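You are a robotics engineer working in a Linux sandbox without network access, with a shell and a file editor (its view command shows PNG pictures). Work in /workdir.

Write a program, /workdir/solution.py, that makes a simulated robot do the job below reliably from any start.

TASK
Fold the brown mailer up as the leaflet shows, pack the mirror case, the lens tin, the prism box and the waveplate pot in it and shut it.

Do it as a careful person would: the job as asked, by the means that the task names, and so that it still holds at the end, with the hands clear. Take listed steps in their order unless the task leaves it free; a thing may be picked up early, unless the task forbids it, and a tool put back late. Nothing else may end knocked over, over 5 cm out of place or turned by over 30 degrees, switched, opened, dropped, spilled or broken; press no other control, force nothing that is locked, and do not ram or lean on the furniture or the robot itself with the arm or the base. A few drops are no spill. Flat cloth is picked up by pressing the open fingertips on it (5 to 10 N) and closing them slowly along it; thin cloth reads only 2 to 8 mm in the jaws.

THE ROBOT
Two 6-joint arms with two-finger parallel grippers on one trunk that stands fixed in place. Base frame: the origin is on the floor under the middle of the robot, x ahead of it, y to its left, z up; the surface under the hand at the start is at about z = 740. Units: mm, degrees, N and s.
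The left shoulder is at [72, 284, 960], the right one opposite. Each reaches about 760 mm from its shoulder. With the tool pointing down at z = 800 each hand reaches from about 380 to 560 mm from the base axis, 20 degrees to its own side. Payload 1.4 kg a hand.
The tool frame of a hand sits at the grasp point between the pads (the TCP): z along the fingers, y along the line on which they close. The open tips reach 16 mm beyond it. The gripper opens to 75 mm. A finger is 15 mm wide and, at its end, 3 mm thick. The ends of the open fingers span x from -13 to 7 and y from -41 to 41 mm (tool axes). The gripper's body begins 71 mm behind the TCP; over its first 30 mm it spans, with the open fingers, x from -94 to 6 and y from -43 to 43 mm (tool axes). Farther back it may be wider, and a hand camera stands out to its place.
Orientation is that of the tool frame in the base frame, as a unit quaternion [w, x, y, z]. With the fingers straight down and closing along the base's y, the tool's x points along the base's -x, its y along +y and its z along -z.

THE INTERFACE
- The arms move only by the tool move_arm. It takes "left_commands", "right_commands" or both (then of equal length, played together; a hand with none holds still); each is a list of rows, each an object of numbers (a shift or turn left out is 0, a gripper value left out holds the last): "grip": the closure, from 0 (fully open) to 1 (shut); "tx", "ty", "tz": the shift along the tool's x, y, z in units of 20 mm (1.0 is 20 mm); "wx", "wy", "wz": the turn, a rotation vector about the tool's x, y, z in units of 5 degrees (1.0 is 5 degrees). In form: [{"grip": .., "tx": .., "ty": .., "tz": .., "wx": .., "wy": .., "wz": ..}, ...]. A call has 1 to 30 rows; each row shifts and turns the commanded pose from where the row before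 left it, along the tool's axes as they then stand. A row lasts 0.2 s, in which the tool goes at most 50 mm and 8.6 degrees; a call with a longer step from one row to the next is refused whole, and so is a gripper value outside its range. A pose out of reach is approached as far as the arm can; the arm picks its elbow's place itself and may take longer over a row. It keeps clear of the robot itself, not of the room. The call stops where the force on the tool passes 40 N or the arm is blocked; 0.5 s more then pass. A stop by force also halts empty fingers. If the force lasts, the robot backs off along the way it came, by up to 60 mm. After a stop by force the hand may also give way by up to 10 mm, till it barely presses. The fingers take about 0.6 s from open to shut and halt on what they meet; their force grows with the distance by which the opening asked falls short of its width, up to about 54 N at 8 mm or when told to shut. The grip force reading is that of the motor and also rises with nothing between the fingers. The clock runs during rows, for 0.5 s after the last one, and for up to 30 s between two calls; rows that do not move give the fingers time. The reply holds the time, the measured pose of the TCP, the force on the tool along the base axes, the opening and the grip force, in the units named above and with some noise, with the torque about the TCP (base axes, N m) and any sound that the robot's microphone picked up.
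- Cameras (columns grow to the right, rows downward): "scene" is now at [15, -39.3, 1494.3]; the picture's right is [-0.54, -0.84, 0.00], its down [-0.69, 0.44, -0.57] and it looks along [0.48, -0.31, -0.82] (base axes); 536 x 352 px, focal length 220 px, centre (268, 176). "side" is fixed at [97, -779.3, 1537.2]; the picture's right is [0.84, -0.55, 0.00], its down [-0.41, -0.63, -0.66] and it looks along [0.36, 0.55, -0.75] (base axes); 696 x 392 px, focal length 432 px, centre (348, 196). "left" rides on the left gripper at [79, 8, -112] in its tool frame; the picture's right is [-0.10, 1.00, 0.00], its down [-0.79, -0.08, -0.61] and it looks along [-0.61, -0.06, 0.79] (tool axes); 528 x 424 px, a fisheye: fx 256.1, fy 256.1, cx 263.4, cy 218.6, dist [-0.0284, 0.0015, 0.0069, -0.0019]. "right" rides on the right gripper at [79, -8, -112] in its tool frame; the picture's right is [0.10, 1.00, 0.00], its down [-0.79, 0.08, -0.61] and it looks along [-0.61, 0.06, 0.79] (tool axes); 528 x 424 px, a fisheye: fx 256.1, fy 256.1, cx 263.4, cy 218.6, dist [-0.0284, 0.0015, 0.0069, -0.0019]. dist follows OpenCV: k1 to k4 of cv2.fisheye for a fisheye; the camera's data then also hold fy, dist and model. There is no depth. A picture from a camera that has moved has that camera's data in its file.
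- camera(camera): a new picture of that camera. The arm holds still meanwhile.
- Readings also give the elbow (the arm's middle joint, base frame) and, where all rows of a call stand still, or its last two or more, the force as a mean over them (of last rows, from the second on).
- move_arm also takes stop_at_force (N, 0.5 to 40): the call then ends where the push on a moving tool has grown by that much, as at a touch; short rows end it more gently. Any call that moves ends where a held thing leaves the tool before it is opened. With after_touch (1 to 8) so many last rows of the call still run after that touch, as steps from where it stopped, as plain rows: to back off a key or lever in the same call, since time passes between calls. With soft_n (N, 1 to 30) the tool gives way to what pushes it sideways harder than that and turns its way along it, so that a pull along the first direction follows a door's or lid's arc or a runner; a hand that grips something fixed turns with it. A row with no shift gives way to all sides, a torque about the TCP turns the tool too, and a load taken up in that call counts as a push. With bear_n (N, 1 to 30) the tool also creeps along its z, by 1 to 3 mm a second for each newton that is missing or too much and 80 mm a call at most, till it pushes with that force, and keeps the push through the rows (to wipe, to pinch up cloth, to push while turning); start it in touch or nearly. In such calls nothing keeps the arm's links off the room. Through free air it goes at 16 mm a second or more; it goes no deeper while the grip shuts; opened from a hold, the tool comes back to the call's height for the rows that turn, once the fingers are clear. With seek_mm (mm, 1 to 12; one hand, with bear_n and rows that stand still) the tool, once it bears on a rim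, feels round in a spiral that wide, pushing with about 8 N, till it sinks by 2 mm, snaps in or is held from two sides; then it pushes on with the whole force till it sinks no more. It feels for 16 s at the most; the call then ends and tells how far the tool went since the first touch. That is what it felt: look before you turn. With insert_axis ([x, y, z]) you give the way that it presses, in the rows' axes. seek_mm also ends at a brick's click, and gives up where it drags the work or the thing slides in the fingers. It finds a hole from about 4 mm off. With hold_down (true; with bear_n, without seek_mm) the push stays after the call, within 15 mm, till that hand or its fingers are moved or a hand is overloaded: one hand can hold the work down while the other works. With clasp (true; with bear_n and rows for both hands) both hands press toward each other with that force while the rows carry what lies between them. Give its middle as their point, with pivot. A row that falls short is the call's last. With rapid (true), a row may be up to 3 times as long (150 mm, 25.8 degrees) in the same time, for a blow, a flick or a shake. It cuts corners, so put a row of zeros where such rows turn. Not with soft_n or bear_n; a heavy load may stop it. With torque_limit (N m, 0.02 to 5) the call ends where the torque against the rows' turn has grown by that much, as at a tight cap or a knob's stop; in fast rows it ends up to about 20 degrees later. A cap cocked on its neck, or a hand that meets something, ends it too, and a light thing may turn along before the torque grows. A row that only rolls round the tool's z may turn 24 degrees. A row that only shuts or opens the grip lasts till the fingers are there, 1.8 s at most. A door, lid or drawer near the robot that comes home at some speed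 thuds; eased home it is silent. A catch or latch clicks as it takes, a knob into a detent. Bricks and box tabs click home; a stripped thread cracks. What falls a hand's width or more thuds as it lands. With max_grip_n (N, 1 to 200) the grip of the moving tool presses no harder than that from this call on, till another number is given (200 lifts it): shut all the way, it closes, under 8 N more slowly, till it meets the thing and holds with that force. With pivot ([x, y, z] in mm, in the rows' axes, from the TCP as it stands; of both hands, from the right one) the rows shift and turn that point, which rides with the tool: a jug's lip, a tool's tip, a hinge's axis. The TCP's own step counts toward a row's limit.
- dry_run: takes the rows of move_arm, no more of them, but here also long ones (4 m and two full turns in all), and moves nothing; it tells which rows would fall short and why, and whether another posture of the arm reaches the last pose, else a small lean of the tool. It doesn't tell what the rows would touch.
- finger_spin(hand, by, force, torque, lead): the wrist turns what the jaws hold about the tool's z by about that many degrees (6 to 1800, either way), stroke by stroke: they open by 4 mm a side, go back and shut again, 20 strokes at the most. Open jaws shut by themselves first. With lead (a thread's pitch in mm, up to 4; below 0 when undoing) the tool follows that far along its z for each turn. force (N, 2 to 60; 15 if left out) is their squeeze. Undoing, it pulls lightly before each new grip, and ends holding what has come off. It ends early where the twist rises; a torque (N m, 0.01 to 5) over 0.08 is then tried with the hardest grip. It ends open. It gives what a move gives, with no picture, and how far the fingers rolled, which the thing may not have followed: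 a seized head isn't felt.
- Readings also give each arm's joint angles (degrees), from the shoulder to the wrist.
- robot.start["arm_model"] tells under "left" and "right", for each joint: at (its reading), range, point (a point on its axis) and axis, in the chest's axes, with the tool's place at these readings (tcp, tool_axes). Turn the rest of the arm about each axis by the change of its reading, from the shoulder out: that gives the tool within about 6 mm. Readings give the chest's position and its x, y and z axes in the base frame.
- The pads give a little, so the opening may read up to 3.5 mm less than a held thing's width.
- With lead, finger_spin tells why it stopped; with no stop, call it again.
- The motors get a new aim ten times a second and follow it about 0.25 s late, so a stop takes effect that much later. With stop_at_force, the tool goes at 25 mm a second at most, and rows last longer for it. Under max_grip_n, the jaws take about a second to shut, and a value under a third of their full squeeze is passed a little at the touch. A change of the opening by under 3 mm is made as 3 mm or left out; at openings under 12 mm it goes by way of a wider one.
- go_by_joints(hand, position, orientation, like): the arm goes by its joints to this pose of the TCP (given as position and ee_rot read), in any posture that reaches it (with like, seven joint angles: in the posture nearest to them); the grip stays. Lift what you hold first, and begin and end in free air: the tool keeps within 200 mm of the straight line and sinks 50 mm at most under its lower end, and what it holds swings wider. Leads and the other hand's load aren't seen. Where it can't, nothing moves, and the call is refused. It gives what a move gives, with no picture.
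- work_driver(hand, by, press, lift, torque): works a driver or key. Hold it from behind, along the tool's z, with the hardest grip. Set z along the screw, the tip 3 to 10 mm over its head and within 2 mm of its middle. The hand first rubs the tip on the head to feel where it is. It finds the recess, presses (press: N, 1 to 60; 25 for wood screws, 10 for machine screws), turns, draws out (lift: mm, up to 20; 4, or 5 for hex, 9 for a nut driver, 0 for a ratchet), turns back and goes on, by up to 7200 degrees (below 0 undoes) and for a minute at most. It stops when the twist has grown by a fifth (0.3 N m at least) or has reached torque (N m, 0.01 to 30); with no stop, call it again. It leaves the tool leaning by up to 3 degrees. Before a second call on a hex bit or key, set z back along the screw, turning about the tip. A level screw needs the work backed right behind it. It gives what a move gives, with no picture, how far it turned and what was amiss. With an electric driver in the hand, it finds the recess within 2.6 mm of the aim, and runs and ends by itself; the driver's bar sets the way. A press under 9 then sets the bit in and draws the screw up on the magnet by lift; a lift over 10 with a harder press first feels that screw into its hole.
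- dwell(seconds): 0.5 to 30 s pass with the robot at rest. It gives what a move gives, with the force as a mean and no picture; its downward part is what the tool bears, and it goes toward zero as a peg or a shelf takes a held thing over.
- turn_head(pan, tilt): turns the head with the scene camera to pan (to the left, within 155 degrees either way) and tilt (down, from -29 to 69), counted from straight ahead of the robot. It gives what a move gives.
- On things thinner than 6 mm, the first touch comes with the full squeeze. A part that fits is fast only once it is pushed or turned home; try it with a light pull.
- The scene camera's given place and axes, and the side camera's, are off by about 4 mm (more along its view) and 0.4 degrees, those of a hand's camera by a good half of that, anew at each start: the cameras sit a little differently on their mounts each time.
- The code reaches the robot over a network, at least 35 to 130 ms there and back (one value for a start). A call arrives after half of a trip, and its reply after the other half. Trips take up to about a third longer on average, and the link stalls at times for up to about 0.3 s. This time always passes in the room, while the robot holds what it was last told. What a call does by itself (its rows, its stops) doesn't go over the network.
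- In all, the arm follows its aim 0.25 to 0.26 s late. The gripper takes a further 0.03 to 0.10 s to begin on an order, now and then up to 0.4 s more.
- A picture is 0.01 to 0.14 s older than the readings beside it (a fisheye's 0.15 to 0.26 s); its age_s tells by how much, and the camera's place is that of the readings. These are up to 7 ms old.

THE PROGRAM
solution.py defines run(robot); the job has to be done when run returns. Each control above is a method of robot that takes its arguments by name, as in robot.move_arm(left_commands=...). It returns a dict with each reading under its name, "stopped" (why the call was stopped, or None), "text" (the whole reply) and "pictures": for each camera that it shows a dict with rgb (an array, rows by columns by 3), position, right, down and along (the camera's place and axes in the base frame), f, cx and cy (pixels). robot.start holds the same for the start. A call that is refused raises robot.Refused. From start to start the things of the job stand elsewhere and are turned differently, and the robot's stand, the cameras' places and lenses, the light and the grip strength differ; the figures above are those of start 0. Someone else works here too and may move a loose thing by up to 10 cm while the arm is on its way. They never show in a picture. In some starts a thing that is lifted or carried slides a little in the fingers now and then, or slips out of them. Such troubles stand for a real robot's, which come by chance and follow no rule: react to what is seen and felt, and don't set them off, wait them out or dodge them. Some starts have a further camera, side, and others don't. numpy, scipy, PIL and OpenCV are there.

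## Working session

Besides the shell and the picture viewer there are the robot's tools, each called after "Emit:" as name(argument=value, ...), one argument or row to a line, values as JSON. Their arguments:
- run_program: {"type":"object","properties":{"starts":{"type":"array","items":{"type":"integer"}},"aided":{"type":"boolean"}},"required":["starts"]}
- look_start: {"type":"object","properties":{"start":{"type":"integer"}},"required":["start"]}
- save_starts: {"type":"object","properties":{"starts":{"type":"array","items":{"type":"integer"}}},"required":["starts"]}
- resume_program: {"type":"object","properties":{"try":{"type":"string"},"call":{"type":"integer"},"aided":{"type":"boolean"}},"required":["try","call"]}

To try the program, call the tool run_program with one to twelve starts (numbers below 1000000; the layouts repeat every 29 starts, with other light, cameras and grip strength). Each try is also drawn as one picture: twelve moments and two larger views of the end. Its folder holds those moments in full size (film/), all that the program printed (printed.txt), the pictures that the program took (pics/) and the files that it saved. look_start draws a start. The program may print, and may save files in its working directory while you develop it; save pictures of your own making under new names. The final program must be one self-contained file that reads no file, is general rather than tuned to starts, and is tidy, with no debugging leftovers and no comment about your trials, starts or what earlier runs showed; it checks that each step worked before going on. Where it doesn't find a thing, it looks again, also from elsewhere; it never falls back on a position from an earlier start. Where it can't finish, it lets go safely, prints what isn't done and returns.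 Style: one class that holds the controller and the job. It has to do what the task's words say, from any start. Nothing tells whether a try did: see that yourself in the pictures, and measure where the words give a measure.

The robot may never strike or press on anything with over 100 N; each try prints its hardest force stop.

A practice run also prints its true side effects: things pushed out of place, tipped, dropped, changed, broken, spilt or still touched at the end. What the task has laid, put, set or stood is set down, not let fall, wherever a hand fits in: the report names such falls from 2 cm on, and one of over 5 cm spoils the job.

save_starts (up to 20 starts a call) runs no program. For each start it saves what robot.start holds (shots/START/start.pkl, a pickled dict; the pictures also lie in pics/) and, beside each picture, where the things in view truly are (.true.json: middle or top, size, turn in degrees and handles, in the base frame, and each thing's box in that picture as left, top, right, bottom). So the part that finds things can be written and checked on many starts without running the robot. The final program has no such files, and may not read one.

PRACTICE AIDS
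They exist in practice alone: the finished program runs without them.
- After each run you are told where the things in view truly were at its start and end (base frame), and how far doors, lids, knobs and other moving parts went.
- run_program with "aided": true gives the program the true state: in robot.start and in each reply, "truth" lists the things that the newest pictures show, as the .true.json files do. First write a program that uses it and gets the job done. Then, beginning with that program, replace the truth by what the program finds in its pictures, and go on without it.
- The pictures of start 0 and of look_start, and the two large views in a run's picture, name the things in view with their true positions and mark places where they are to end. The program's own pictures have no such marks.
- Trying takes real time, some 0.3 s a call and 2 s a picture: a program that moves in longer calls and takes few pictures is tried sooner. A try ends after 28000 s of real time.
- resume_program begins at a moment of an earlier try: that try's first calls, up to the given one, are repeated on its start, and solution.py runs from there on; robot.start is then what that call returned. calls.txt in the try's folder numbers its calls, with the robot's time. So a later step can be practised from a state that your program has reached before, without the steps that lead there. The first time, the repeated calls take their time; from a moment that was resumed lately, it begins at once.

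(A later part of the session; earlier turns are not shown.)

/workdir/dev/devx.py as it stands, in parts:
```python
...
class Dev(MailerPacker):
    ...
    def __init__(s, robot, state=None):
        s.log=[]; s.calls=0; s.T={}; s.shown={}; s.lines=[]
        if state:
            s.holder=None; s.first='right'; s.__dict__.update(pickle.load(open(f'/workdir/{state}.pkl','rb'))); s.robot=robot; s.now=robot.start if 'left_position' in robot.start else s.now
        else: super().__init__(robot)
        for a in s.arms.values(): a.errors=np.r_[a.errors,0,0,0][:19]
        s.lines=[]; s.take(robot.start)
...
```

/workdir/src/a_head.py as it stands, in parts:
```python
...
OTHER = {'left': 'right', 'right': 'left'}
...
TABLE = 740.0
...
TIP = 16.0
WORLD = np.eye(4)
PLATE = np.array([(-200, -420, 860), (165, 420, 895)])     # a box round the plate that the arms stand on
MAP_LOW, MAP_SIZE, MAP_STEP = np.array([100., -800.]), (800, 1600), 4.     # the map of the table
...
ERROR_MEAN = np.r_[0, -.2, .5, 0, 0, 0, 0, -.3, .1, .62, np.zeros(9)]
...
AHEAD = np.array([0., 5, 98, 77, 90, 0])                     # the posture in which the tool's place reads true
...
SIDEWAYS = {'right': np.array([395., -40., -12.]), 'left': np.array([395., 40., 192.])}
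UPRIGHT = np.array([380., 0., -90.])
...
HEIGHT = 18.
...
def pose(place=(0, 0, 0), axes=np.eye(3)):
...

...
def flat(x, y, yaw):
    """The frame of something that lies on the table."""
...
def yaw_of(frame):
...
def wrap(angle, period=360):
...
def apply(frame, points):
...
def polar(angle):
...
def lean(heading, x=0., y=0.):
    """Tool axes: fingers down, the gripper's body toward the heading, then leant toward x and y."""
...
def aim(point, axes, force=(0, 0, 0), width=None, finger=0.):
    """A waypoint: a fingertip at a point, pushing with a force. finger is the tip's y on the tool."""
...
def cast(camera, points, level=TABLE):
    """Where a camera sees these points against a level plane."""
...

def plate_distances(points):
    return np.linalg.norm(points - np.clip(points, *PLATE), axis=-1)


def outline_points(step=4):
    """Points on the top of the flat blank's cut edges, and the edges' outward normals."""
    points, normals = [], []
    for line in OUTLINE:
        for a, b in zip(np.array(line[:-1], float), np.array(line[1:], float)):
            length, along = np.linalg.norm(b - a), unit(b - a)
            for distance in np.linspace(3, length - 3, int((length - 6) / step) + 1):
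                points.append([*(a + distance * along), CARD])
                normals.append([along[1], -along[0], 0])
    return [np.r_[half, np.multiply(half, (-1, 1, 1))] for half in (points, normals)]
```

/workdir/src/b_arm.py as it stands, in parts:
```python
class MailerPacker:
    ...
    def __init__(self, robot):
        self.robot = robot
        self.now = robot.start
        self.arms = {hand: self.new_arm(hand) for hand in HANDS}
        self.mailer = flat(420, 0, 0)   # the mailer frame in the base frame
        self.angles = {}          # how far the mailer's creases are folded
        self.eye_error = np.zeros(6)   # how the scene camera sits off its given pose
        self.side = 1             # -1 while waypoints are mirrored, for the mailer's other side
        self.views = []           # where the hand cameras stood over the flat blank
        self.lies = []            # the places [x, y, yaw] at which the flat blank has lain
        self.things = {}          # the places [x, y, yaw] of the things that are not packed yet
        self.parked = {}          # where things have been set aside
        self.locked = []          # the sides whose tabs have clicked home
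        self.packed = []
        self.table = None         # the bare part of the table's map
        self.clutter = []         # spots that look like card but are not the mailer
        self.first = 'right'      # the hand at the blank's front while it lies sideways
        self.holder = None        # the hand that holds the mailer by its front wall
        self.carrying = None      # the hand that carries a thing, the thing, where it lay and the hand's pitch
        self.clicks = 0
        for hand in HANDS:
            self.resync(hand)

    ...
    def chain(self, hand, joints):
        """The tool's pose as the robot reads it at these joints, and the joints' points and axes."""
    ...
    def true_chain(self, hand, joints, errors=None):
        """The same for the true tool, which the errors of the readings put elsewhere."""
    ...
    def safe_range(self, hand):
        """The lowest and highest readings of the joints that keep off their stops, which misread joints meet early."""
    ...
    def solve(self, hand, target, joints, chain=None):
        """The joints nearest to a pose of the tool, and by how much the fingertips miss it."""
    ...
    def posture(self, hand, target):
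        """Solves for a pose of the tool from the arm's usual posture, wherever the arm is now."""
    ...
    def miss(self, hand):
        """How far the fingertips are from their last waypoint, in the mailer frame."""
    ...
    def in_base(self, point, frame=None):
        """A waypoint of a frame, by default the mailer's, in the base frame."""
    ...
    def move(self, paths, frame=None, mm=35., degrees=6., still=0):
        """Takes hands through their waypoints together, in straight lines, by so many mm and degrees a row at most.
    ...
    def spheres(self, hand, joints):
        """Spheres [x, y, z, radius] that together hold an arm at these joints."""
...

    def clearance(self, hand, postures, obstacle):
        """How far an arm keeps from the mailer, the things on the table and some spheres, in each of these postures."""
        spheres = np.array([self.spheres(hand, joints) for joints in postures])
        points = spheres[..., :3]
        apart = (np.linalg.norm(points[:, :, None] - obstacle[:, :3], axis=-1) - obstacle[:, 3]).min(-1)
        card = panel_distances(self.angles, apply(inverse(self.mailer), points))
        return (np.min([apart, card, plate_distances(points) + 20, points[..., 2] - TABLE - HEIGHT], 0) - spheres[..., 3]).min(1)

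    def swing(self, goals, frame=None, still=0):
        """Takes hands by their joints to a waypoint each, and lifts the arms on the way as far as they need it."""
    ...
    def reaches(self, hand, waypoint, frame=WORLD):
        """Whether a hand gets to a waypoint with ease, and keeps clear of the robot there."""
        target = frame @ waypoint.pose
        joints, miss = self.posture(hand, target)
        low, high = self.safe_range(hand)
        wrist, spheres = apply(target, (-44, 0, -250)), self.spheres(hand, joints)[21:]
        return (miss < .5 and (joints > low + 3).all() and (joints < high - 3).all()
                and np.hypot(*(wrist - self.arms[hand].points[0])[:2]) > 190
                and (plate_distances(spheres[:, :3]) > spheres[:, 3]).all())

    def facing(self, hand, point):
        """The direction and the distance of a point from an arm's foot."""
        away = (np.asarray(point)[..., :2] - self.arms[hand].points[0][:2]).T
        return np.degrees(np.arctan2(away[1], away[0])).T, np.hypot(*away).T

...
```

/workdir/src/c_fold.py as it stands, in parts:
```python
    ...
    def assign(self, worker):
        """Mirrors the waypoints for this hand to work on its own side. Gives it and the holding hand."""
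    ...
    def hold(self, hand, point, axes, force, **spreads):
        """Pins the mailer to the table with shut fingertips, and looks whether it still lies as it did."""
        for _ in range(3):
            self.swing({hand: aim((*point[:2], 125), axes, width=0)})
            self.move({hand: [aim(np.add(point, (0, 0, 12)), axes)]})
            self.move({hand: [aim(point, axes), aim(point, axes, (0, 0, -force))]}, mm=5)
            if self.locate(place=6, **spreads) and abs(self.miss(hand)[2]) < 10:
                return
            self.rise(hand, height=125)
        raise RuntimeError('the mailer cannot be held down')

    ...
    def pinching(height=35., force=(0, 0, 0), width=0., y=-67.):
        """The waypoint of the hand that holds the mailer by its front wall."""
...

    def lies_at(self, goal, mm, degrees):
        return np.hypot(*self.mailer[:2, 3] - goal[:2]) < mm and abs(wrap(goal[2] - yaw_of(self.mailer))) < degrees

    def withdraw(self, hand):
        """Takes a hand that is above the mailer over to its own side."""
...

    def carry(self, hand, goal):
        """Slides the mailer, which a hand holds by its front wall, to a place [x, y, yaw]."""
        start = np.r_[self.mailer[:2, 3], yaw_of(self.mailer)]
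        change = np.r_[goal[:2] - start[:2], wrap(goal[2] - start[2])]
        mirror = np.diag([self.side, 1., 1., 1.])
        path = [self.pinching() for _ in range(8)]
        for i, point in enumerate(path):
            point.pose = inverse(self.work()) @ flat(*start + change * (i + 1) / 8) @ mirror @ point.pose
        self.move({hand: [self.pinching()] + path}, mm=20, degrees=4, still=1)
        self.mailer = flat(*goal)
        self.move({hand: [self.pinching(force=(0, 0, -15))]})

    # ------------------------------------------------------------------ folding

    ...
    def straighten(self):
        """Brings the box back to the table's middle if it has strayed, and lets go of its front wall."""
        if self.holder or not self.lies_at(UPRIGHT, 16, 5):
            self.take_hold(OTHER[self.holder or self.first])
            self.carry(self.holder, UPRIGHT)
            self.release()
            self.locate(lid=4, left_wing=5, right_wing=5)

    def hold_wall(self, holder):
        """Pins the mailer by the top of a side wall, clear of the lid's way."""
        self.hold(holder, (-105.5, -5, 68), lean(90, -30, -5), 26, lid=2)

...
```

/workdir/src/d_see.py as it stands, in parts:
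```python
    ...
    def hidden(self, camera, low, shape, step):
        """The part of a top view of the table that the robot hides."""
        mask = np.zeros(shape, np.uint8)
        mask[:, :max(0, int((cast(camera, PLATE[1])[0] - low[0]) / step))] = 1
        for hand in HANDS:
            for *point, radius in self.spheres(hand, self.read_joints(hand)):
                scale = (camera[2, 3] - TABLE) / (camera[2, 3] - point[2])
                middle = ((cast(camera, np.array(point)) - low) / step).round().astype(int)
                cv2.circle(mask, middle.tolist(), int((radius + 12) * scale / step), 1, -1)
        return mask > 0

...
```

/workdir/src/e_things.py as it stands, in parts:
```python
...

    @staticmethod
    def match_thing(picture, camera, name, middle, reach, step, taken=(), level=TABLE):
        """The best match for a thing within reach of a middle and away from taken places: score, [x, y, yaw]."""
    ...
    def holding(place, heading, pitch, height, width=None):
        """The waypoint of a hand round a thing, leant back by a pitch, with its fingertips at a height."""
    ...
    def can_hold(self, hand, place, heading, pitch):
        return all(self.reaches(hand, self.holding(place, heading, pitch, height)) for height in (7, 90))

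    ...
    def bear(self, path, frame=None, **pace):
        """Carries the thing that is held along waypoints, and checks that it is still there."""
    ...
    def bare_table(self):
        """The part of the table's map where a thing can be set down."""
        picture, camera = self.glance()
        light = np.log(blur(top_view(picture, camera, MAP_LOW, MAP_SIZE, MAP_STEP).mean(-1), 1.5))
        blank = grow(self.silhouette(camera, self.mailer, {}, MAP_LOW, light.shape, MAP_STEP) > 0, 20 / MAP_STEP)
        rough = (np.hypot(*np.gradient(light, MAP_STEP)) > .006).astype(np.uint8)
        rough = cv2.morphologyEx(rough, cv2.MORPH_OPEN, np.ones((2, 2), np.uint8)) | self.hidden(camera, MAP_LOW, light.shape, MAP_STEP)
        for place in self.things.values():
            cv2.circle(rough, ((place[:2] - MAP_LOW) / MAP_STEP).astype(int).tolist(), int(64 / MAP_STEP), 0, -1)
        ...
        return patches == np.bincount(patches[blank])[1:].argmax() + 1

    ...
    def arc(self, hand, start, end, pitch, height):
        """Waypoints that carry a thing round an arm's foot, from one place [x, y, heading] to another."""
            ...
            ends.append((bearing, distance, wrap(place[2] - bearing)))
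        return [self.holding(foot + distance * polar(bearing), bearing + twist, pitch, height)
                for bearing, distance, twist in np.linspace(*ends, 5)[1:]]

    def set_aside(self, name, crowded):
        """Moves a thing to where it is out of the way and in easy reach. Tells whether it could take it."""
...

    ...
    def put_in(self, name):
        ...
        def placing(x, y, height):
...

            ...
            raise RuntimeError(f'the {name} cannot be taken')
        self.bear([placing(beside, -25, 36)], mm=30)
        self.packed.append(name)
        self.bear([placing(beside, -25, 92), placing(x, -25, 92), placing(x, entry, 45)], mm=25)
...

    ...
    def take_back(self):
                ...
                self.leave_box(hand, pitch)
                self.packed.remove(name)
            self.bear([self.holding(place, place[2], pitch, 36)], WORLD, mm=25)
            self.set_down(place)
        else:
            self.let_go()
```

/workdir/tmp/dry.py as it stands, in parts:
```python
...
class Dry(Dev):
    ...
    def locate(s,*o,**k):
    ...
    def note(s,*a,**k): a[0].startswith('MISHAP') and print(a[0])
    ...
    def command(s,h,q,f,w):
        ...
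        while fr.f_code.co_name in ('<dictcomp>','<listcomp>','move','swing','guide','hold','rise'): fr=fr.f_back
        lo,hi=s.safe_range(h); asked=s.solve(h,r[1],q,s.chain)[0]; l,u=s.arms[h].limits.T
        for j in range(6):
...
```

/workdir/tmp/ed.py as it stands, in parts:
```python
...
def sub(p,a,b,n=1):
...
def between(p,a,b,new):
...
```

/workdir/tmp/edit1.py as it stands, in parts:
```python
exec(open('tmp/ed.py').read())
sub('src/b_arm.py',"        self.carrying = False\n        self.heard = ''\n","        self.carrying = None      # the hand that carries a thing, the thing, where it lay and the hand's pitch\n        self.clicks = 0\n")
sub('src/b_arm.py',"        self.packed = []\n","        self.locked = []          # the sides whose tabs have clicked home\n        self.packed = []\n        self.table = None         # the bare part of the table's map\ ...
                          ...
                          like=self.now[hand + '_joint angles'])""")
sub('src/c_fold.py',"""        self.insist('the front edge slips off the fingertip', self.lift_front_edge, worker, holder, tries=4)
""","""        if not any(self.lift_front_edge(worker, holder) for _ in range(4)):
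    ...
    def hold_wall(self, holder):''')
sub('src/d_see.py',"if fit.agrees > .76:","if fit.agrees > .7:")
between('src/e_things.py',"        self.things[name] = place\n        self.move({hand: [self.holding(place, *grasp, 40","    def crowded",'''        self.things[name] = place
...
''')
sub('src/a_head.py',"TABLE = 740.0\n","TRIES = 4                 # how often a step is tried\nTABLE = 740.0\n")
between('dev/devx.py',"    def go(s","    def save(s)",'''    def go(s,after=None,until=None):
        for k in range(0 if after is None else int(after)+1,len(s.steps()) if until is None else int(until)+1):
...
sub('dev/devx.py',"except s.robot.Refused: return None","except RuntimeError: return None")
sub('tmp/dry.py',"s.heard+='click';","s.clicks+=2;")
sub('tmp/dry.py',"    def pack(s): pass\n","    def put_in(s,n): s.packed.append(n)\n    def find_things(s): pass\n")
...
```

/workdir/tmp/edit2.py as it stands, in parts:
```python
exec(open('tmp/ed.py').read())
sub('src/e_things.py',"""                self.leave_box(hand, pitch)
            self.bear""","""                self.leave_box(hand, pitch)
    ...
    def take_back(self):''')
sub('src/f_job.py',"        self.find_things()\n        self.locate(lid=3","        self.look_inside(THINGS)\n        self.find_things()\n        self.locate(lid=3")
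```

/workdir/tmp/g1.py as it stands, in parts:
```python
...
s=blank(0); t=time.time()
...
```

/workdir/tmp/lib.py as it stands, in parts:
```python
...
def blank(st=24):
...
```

View /workdir/tmp/a.png

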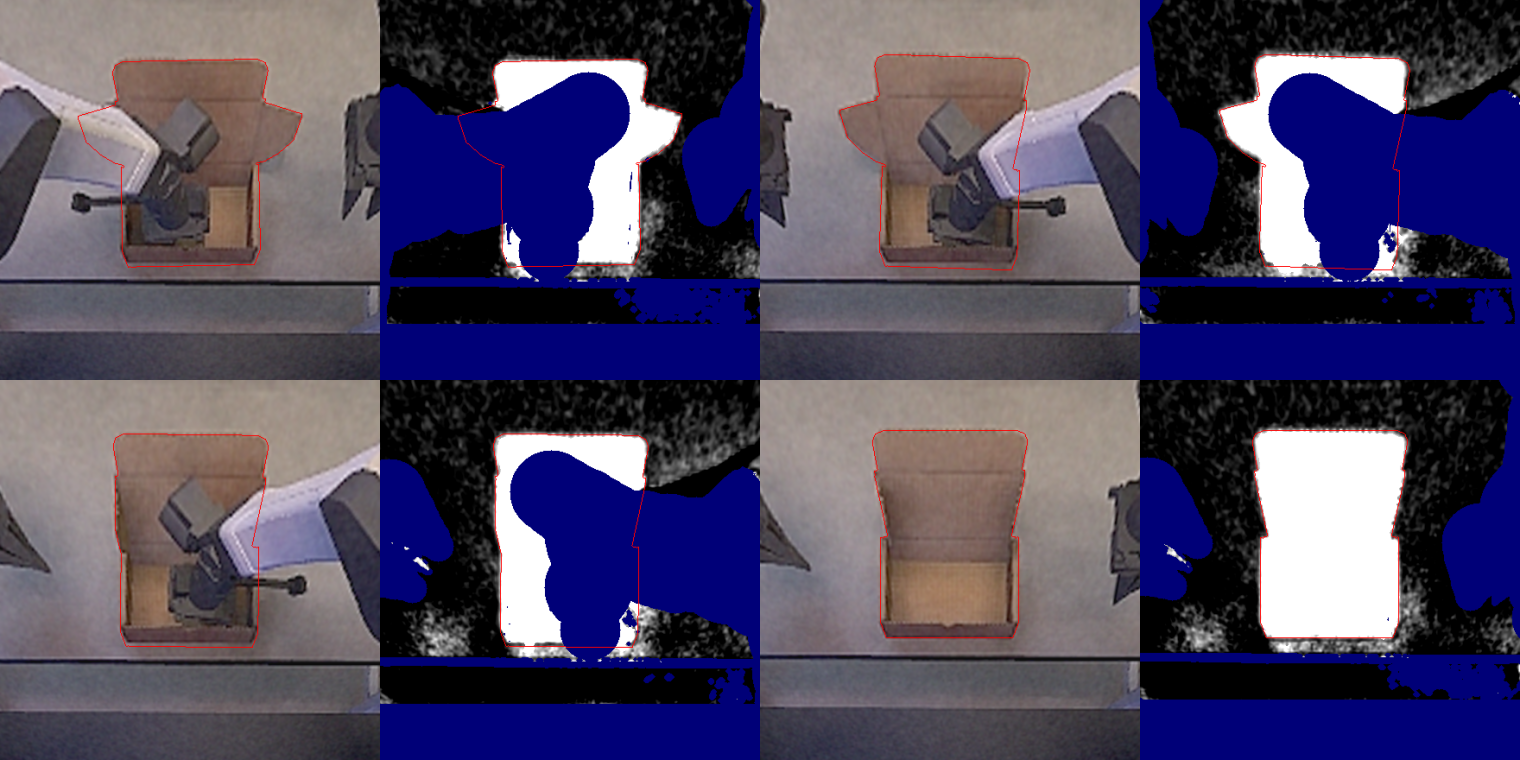

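```bash
cd /workdir && rm -rf old/src_ctx8 && cp -r src old/src_ctx8 && cat > tmp/e1.py <<'E'
exec(open('/workdir/tmp/ed.py').read())
A,B,C,D,T,J='src/a_head.py','src/b_arm.py','src/c_fold.py','src/d_see.py','src/e_things.py','src/f_job.py'
between(A,"PLATE = np","MAP_LOW,","""# Boxes round the robot's trunk and the feet of its arms, and the trunk's top edge.
TRUNK = np.array([[(-200, -425, 0), (157, 425, 855)], [(0, 240, 0), (120, 360, 965)], [(0, -360, 0), (120, -240, 965)]])
TRUNK_EDGE = np.array([165, 0, 895])
""")
between(A,"def plate_distances","def outline_points","")
sub(D,"cast(camera, PLATE[1])","cast(camera, TRUNK_EDGE)")
sub(B,"    def clearance(self",'''    def trunk_gap(self, hand, joints):
        """How far a hand's camera and palm keep from the trunk, as the robot itself reckons it."""
        points = apply(self.chain(hand, joints)[0], [(81, 0, -116), (-44, 0, -46)])
        return min((np.linalg.norm(points - np.clip(points, *box), axis=1) - (31, 89)).min() for box in TRUNK)

    def clearance(self''')
sub(B,"""        return (np.min([apart, card, plate_distances(points) + 20, points[..., 2] - TABLE - HEIGHT], 0) - spheres[..., 3]).min(1)
""","""        gaps = (np.min([apart, card, points[..., 2] - TABLE - HEIGHT], 0) - spheres[..., 3]).min(1)
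        return np.minimum(gaps, [self.trunk_gap(hand, joints) + 15 for joints in postures])
""")
sub(B,"How far an arm keeps from the mailer, the things on the table and some spheres, in each of these postures.","How far an arm keeps from the mailer, the things, the trunk and some spheres, in each of these postures.")
between(B,"        wrist, spheres = apply(target","    def facing",'''        wrist = apply(target, (-44, 0, -250)) - self.arms[hand].points[0]
        return (miss < .5 and (joints > low + 3).all() and (joints < high - 3).all()
                and np.hypot(*wrist[:2]) > 190 and self.trunk_gap(hand, joints) > 4)

    def skirt(self, hand, waypoint):
        """Moves a waypoint of the base frame ahead as far as it takes to keep the hand off the trunk."""
        while self.trunk_gap(hand, self.posture(hand, waypoint.pose)[0]) < 8 and waypoint.pose[0, 3] < 380:
            waypoint.pose[0, 3] += 4
        return waypoint

''')
sub(B,"""        self.carrying = None      #""","""        self.grip = None          # where along the wall that hand has it, and the hand's lean
        self.carrying = None      #""")
between(T,"        return [self.holding(foot + distance","    def set_aside",'''        path = [self.holding(foot + distance * polar(bearing), bearing + twist, pitch, height)
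                for bearing, distance, twist in np.linspace(*ends, 9)[1:]]
        return [self.skirt(hand, waypoint) for waypoint in path[:-1]] + path[-1:]

''')
sub(T,"for height in (7, 90))","for height in (7, 45, 90))")
sub(T,"""        self.bear([placing(beside, -25, 36)], mm=30)
""","""        end = np.r_[apply(self.mailer, (beside, -25, 0))[:2], yaw_of(self.mailer) + 90]
        self.bear(self.arc(hand, self.carrying[2], end, pitch, 36), WORLD, mm=30)
""")
sub(T,"""                self.packed.remove(name)
            self.bear([self.holding(place, place[2], pitch, 36)], WORLD, mm=25)
""","""                self.packed.remove(name)
            tool = self.tool(hand)
            here = np.r_[apply(tool, (0, 0, TIP))[:2], yaw_of(tool) + 180]
            self.bear(self.arc(hand, here, place, pitch, 36), WORLD, mm=25)
""")
sub(C,"""            if self.locate(place=6, **spreads) and abs(self.miss(hand)[2]) < 10:
                return
""","""            before = self.mailer, self.angles
            if self.locate(place=6, **spreads) and abs(self.miss(hand)[2]) < 10:
                self.mailer, self.angles = before     # measured without the arm's shadow
                return
""")
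between(C,"    @staticmethod\n    def pinching","    def lies_at",'''    def pinching(self, height=35., force=(0, 0, 0), width=0., y=-67.):
        """The waypoint of the hand that holds the mailer by its front wall."""
        x, slant = self.grip
        return aim((x, y, height), lean(0, slant, -1), force, width)

    def pinch(self, hand, grip):
        """Takes the front wall between the fingers."""
        self.release()
        self.assign(OTHER[hand])
        self.grip = grip
        for _ in range(3):
            self.locate(back_wall=5, front_wall=3, lid=2)
            self.swing({hand: self.pinching(120, width=44, y=-72)})
            self.move({hand: [self.pinching(width=44)]})
            self.move({hand: [self.pinching()]}, still=3)
            self.note('pinch', hand)
            self.holder = hand
            if .8 < self.now[hand + '_width'] < 4.5 and abs(self.miss(hand)[2]) < 10:
                return
            self.unpinch()
        raise RuntimeError('the front wall does not come between the fingers')

    def unpinch(self):
        hand, self.holder = self.holder, None
        self.move({hand: [self.pinching()]})
        self.move({hand: [self.pinching(width=30)]}, still=2)
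        self.move({hand: [self.pinching(120, width=30)]})

    def release(self):
        hand = self.holder
        if hand:
            self.unpinch()
            self.withdraw(hand)

    def take_hold(self, worker):
        """Pins the mailer by its front wall with the other hand, for this hand to work on its side."""
        holder = OTHER[worker]
        for _ in range(3):
            if not self.lies_at(UPRIGHT + (5, 0, 0), 22, 7):
                self.carry(holder, UPRIGHT + (10, 0, 0))
            elif self.holder == holder:
                return
            self.pinch(holder, (-68, -10))
            self.move({holder: [self.pinching(force=(0, 0, -15))]})
            if self.locate(place=4, back_wall=3, front_wall=2):
                return
        raise RuntimeError('the mailer does not stay where it is held')

''')
between(C,"    def carry(self","    # ------------------------------------------------------------------ folding",'''    def carry(self, hand, goal):
        """Slides the mailer by its front wall to a place [x, y, yaw], and lets go of it."""
        if self.holder != hand:
            self.pinch(hand, (-40, 0))
        start = np.r_[self.mailer[:2, 3], yaw_of(self.mailer)]
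        change = np.r_[goal[:2] - start[:2], wrap(goal[2] - start[2])]
        mirror = np.diag([self.side, 1., 1., 1.])
        path = [self.in_base(self.pinching(), flat(*start + change * share) @ mirror) for share in np.linspace(0, 1, 9)]
        self.move({hand: path}, WORLD, mm=20, degrees=4, still=1)
        self.mailer = flat(*goal)
        self.release()

''')
between(C,"        if self.holder or not self.lies_at(UPRIGHT, 16, 5):","    def hold_wall",'''        if self.holder or not self.lies_at(UPRIGHT, 16, 5):
            self.carry(self.holder or self.first, UPRIGHT)
            self.locate(lid=4, left_wing=5, right_wing=5)

''')
sub('dev/devx.py',"s.holder=None; s.first='right';","s.holder=None; s.grip=(-68,-10); s.first='right';")
sub('tmp/dry.py',"""        lo,hi=s.safe_range(h);""","""        g=s.trunk_gap(h,s.solve(h,r[1],q,s.chain)[0]); k=(fr.f_code.co_name,fr.f_lineno,h,'trunk')
        if g<30: s.tight[k]=min(s.tight.get(k,(99,)),(round(g),))
        lo,hi=s.safe_range(h);""")
E
python3 tmp/e1.py; python3 tmp/dry.py; python3 tmp/dry.py -5 | head -30; cat tmp/g1.py
```

```text
left time 5 220
right time 5 220
   ('pinch', 768, 'left', 4) [0.0, 81.0, 81.0] self.swing({hand: self.pinching(120, width=44, y=-72)})
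   ('pinch', 768, 'left', 3) [1.5, 32.0, 31.0] self.swing({hand: self.pinching(120, width=44, y=-72)})
   ('shut_lid', 1106, 'left', 4) [0.0, 81.0, 81.0] self.swing({worker: aim((200, 60, 280), lean(150, 40, 0), width=75)})
Trying to fold the left ears in: the right hand cannot reach [341. 102. 876.]
MISHAP fold the left ears in: the right hand cannot reach [341. 102. 876.]
Trying to fold the left ears in: the right hand cannot reach [341. 102. 876.]
MISHAP fold the left ears in: the right hand cannot reach [341. 102. 876.]
Trying to fold the left ears in: the right hand cannot reach [341. 102. 876.]
MISHAP fold the left ears in: the right hand cannot reach [341. 102. 876.]
Trying to fold the left ears in: the right hand cannot reach [341. 102. 876.]
MISHAP fold the left ears in: the right hand cannot reach [341. 102. 876.]
ABORT could not fold the left ears in ['<module>:38', 'go:1821']
left time 1 89
Trying to fold the right ears in: the left hand cannot reach [ 341. -102.  876.]
MISHAP fold the right ears in: the left hand cannot reach [ 341. -102.  876.]
Trying to fold the right ears in: the left hand cannot reach [ 341. -102.  876.]
MISHAP fold the right ears in: the left hand cannot reach [ 341. -102.  876.]
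Trying to fold the right ears in: the left hand cannot reach [ 341. -102.  876.]
MISHAP fold the right ears in: the left hand cannot reach [ 341. -102.  876.]
Trying to fold the right ears in: the left hand cannot reach [ 341. -102.  876.]
MISHAP fold the right ears in: the left hand cannot reach [ 341. -102.  876.]
ABORT could not fold the right ears in ['<module>:38', 'go:1821']
right time 1 89
   ('retreat', 1758, 'left', 4) [0.0, 86.0, 86.0] self.move({hand: [aim(apply(tool, (0, 0, TIP - 60)), tool[:3, :3])]}, WORLD, mm=15)
   ('retreat', 1760, 'left', 4) [0.0, 86.0, 86.0] self.rise(hand, height=120)
   ('retreat', 1758, 'right', 4) [0.0, 86.0, 86.0] self.move({hand: [aim(apply(tool, (0, 0, TIP - 60)), tool[:3, :3])]}, WORLD, mm=15)
   ('retreat', 1760, 'right', 4) [0.0, 86.0, 86.0] self.rise(hand, height=120)
   ('home', 628, 'left', 4) [2.3, 84.0, 83.0] self.swing({hand: aim((240, -SIDE[hand] * 470, 970), lean(-SIDE[hand] * 30), width=75)
   ('home', 628, 'right', 4) [2.3, 84.0, 83.0] self.swing({hand: aim((240, -SIDE[hand] * 470, 970), lean(-SIDE[hand] * 30), width=75)
exec(open('/workdir/tmp/lay.py').read().split("if __name__")[0])
import time
s=blank(0); t=time.time()
for st in range(29):
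    T=truth(st); s.things={k:np.r_[T[k]['centre'][:2],T[k]['yaw']].astype(float) for k in THINGS}; o=[]
    for k,p in s.things.items():
        h=s.nearer_hand(k); g=s.grasp(h,k,p,PITCHES); r=s.grasp(h,k,p,[SLOTS[k][3]])
        if g is None or g[1]!=15 or r is None: o.append(f"{k[:4]} {p} "+('NONE' if g is None else f'h{wrap(g[0]):.0f} p{g[1]}')+('' if r else ' notready'))
    if o: print(st,o)
print(time.time()-t)
for (x,y,z,hd),h in product(SEARCH_VIEWS,HANDS): print(s.reaches(h,aim((x,-SIDE[h]*y,z),lean(-SIDE[h]*hd))),end=' ')
```

```bash
cd /workdir && cat > tmp/q.py <<'E'
exec(open('/workdir/tmp/lib.py').read())
s=blank(24); rng=np.random.default_rng(0); h='left'; s.side=1
S=[]
for i in range(60):
    e=ERROR_MEAN.copy(); e[3:6]=rng.normal(0,(4,2.5,3)); s.arms[h].errors=e; e[16:]=-(s.true_chain(h,AHEAD)[0]-s.chain(h,AHEAD)[0])[:3,3]
    S.append((e,flat(*SIDEWAYS['right']+rng.normal(0,(7,7,2)))))
for x,sl in ((-68,-10),(-55,-10),(-45,-10),(-35,-10),(-55,-5),(-68,0),(-45,-15),(-30,-15),(-25,-20)):
    s.grip=(x,sl); R=[]
    for e,m in S:
        s.arms[h].errors=e; s.mailer=m
        q,miss=s.posture(h,s.in_base(s.pinching(100,y=-72)).pose); q2,m2=s.posture(h,s.in_base(s.pinching()).pose)
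        R.append((miss,m2,s.trunk_gap(h,q2)))
    R=np.array(R); print(x,sl,'miss hover',np.percentile(R[:,0],[50,90,100]).round(1),'low',R[:,1].max().round(1),'gap',np.percentile(R[:,2],[0,10,50]).round())
E
python3 tmp/q.py
```

```text
-68 -10 miss hover [0. 0. 0.] low 0.0 gap [ 9. 17. 33.]
-55 -10 miss hover [0. 0. 0.] low 0.0 gap [15. 26. 43.]
-45 -10 miss hover [0.  0.  0.2] low 0.0 gap [21. 34. 52.]
-35 -10 miss hover [0. 0. 1.] low 0.0 gap [28. 43. 61.]
-55 -5 miss hover [ 0.   0.3 10.4] low 0.0 gap [27. 39. 56.]
-68 0 miss hover [0. 3. 6.] low 0.1 gap [31. 42. 59.]
-45 -15 miss hover [0. 0. 0.] low 0.0 gap [ 8. 22. 40.]
-30 -15 miss hover [0. 0. 0.] low 0.0 gap [20. 35. 54.]
-25 -20 miss hover [0. 0. 0.] low 0.0 gap [12. 28. 48.]
```

```bash
cd /workdir && cat > tmp/e1.py <<'E'
exec(open('/workdir/tmp/ed.py').read())
A,B,C,D,T,J='src/a_head.py','src/b_arm.py','src/c_fold.py','src/d_see.py','src/e_things.py','src/f_job.py'
sub(C,"""        x, slant = self.grip
        return aim((x, y, height), lean(0, slant, -1), force, width)""","""        return aim((self.grip, y, height), lean(0, -10, -1), force, width)""")
sub(C,"Takes the front wall between the fingers.","Takes the front wall between the fingers, at an X.")
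sub(C,"(-68, -10))","-68)"); sub(C,"(-40, 0))","-36)")
sub(C,"self.pinching(120, width=44","self.pinching(102, width=44"); sub(C,"self.pinching(120, width=30","self.pinching(102, width=30")
sub(B,"        self.grip = None          # where along the wall that hand has it, and the hand's lean","        self.grip = 0.            # the X at which that hand has the wall")
sub('dev/devx.py',"s.grip=(-68,-10)","s.grip=-68")
E
python3 tmp/e1.py; python3 tmp/dry.py -5 | head -30;python3 tmp/dry.py 6 | head -30; python3 tmp/g1.py; ./mk.sh dev/full.py
```

```text
left time 4 220
right time 4 220
   ('fold_tuck', 1077, 'left', 4) [2.4, 84.0, 84.0] self.swing({worker: aim((200, 0, 250), lean(130, 40, 0), width=60)})
   ('fold_tuck', 1086, 'left', 4) [2.0, 84.0, 84.0] self.move({worker: [gripping(-22, 60, 40, 85), aim((220, 20, 230), lean(130, 40, 0))]})
   ('home', 628, 'left', 4) [2.3, 84.0, 83.0] self.swing({hand: aim((240, -SIDE[hand] * 470, 970), lean(-SIDE[hand] * 30), width=75)
   ('shut_lid', 1105, 'left', 4) [0.0, 86.0, 86.0] self.swing({worker: aim((200, 60, 280), lean(150, 40, 0), width=75)})
left time 4 220
right time 4 220
   ('fold_back_wall', 886, 'right', 'trunk') [25.0] self.hold(holder, (-30, -15, 5), lean(0, 0, -38), 17, front_wall=10, back_wall=8)
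   ('roll_side', 1018, 'right', 'trunk') [20.0] self.move({worker: [squeezing(*row) for row in ((14, 5), (12, 9), (10, 13), (8, 18))]}, mm=1, still=
   ('roll_side', 1020, 'right', 'trunk') [30.0] self.move({worker: [squeezing(13), squeezing(13, 0, 22)]}, still=3)
   ('roll_side', 1018, 'left', 'trunk') [20.0] self.move({worker: [squeezing(*row) for row in ((14, 5), (12, 9), (10, 13), (8, 18))]}, mm=1, still=
   ('roll_side', 1020, 'left', 'trunk') [30.0] self.move({worker: [squeezing(13), squeezing(13, 0, 22)]}, still=3)
   ('shut_lid', 1105, 'left', 4) [0.0, 75.0, 75.0] self.swing({worker: aim((200, 60, 280), lean(150, 40, 0), width=75)})
1 ['pris [ 283. -267.   44.] h44 p15 notready']
3 ['wave [ 661. -354.  134.] h-5 p35']
4 ['lens [594. 343.  16.] h5 p25']
6 ['pris [ 256. -434.  -64.] h-64 p15 notready']
8 ['pris [ 192. -333.   -9.] h-9 p-28 notready']
10 ['lens [684. 326.  -7.] h2 p35 notready']
12 ['mirr [642. 506. 175.] h-5 p45 notready']
17 ['lens [580. 131. -86.] h-18 p25']
18 ['lens [655. 394.  68.] h9 p35 notready']
21 ['wave [ 651. -539.  104.] h-22 p45 notready', 'lens [597. 184. 139.] h-12 p25']
22 ['pris [ 328. -357.  -18.] h-18 p15 notready']
25 ['pris [ 605. -293.   49.] h49 p25']
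28 ['pris [ 264. -184.  167.] h-13 p0 notready']
3.136359453201294
True True True True True True True True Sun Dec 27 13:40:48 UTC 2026
```

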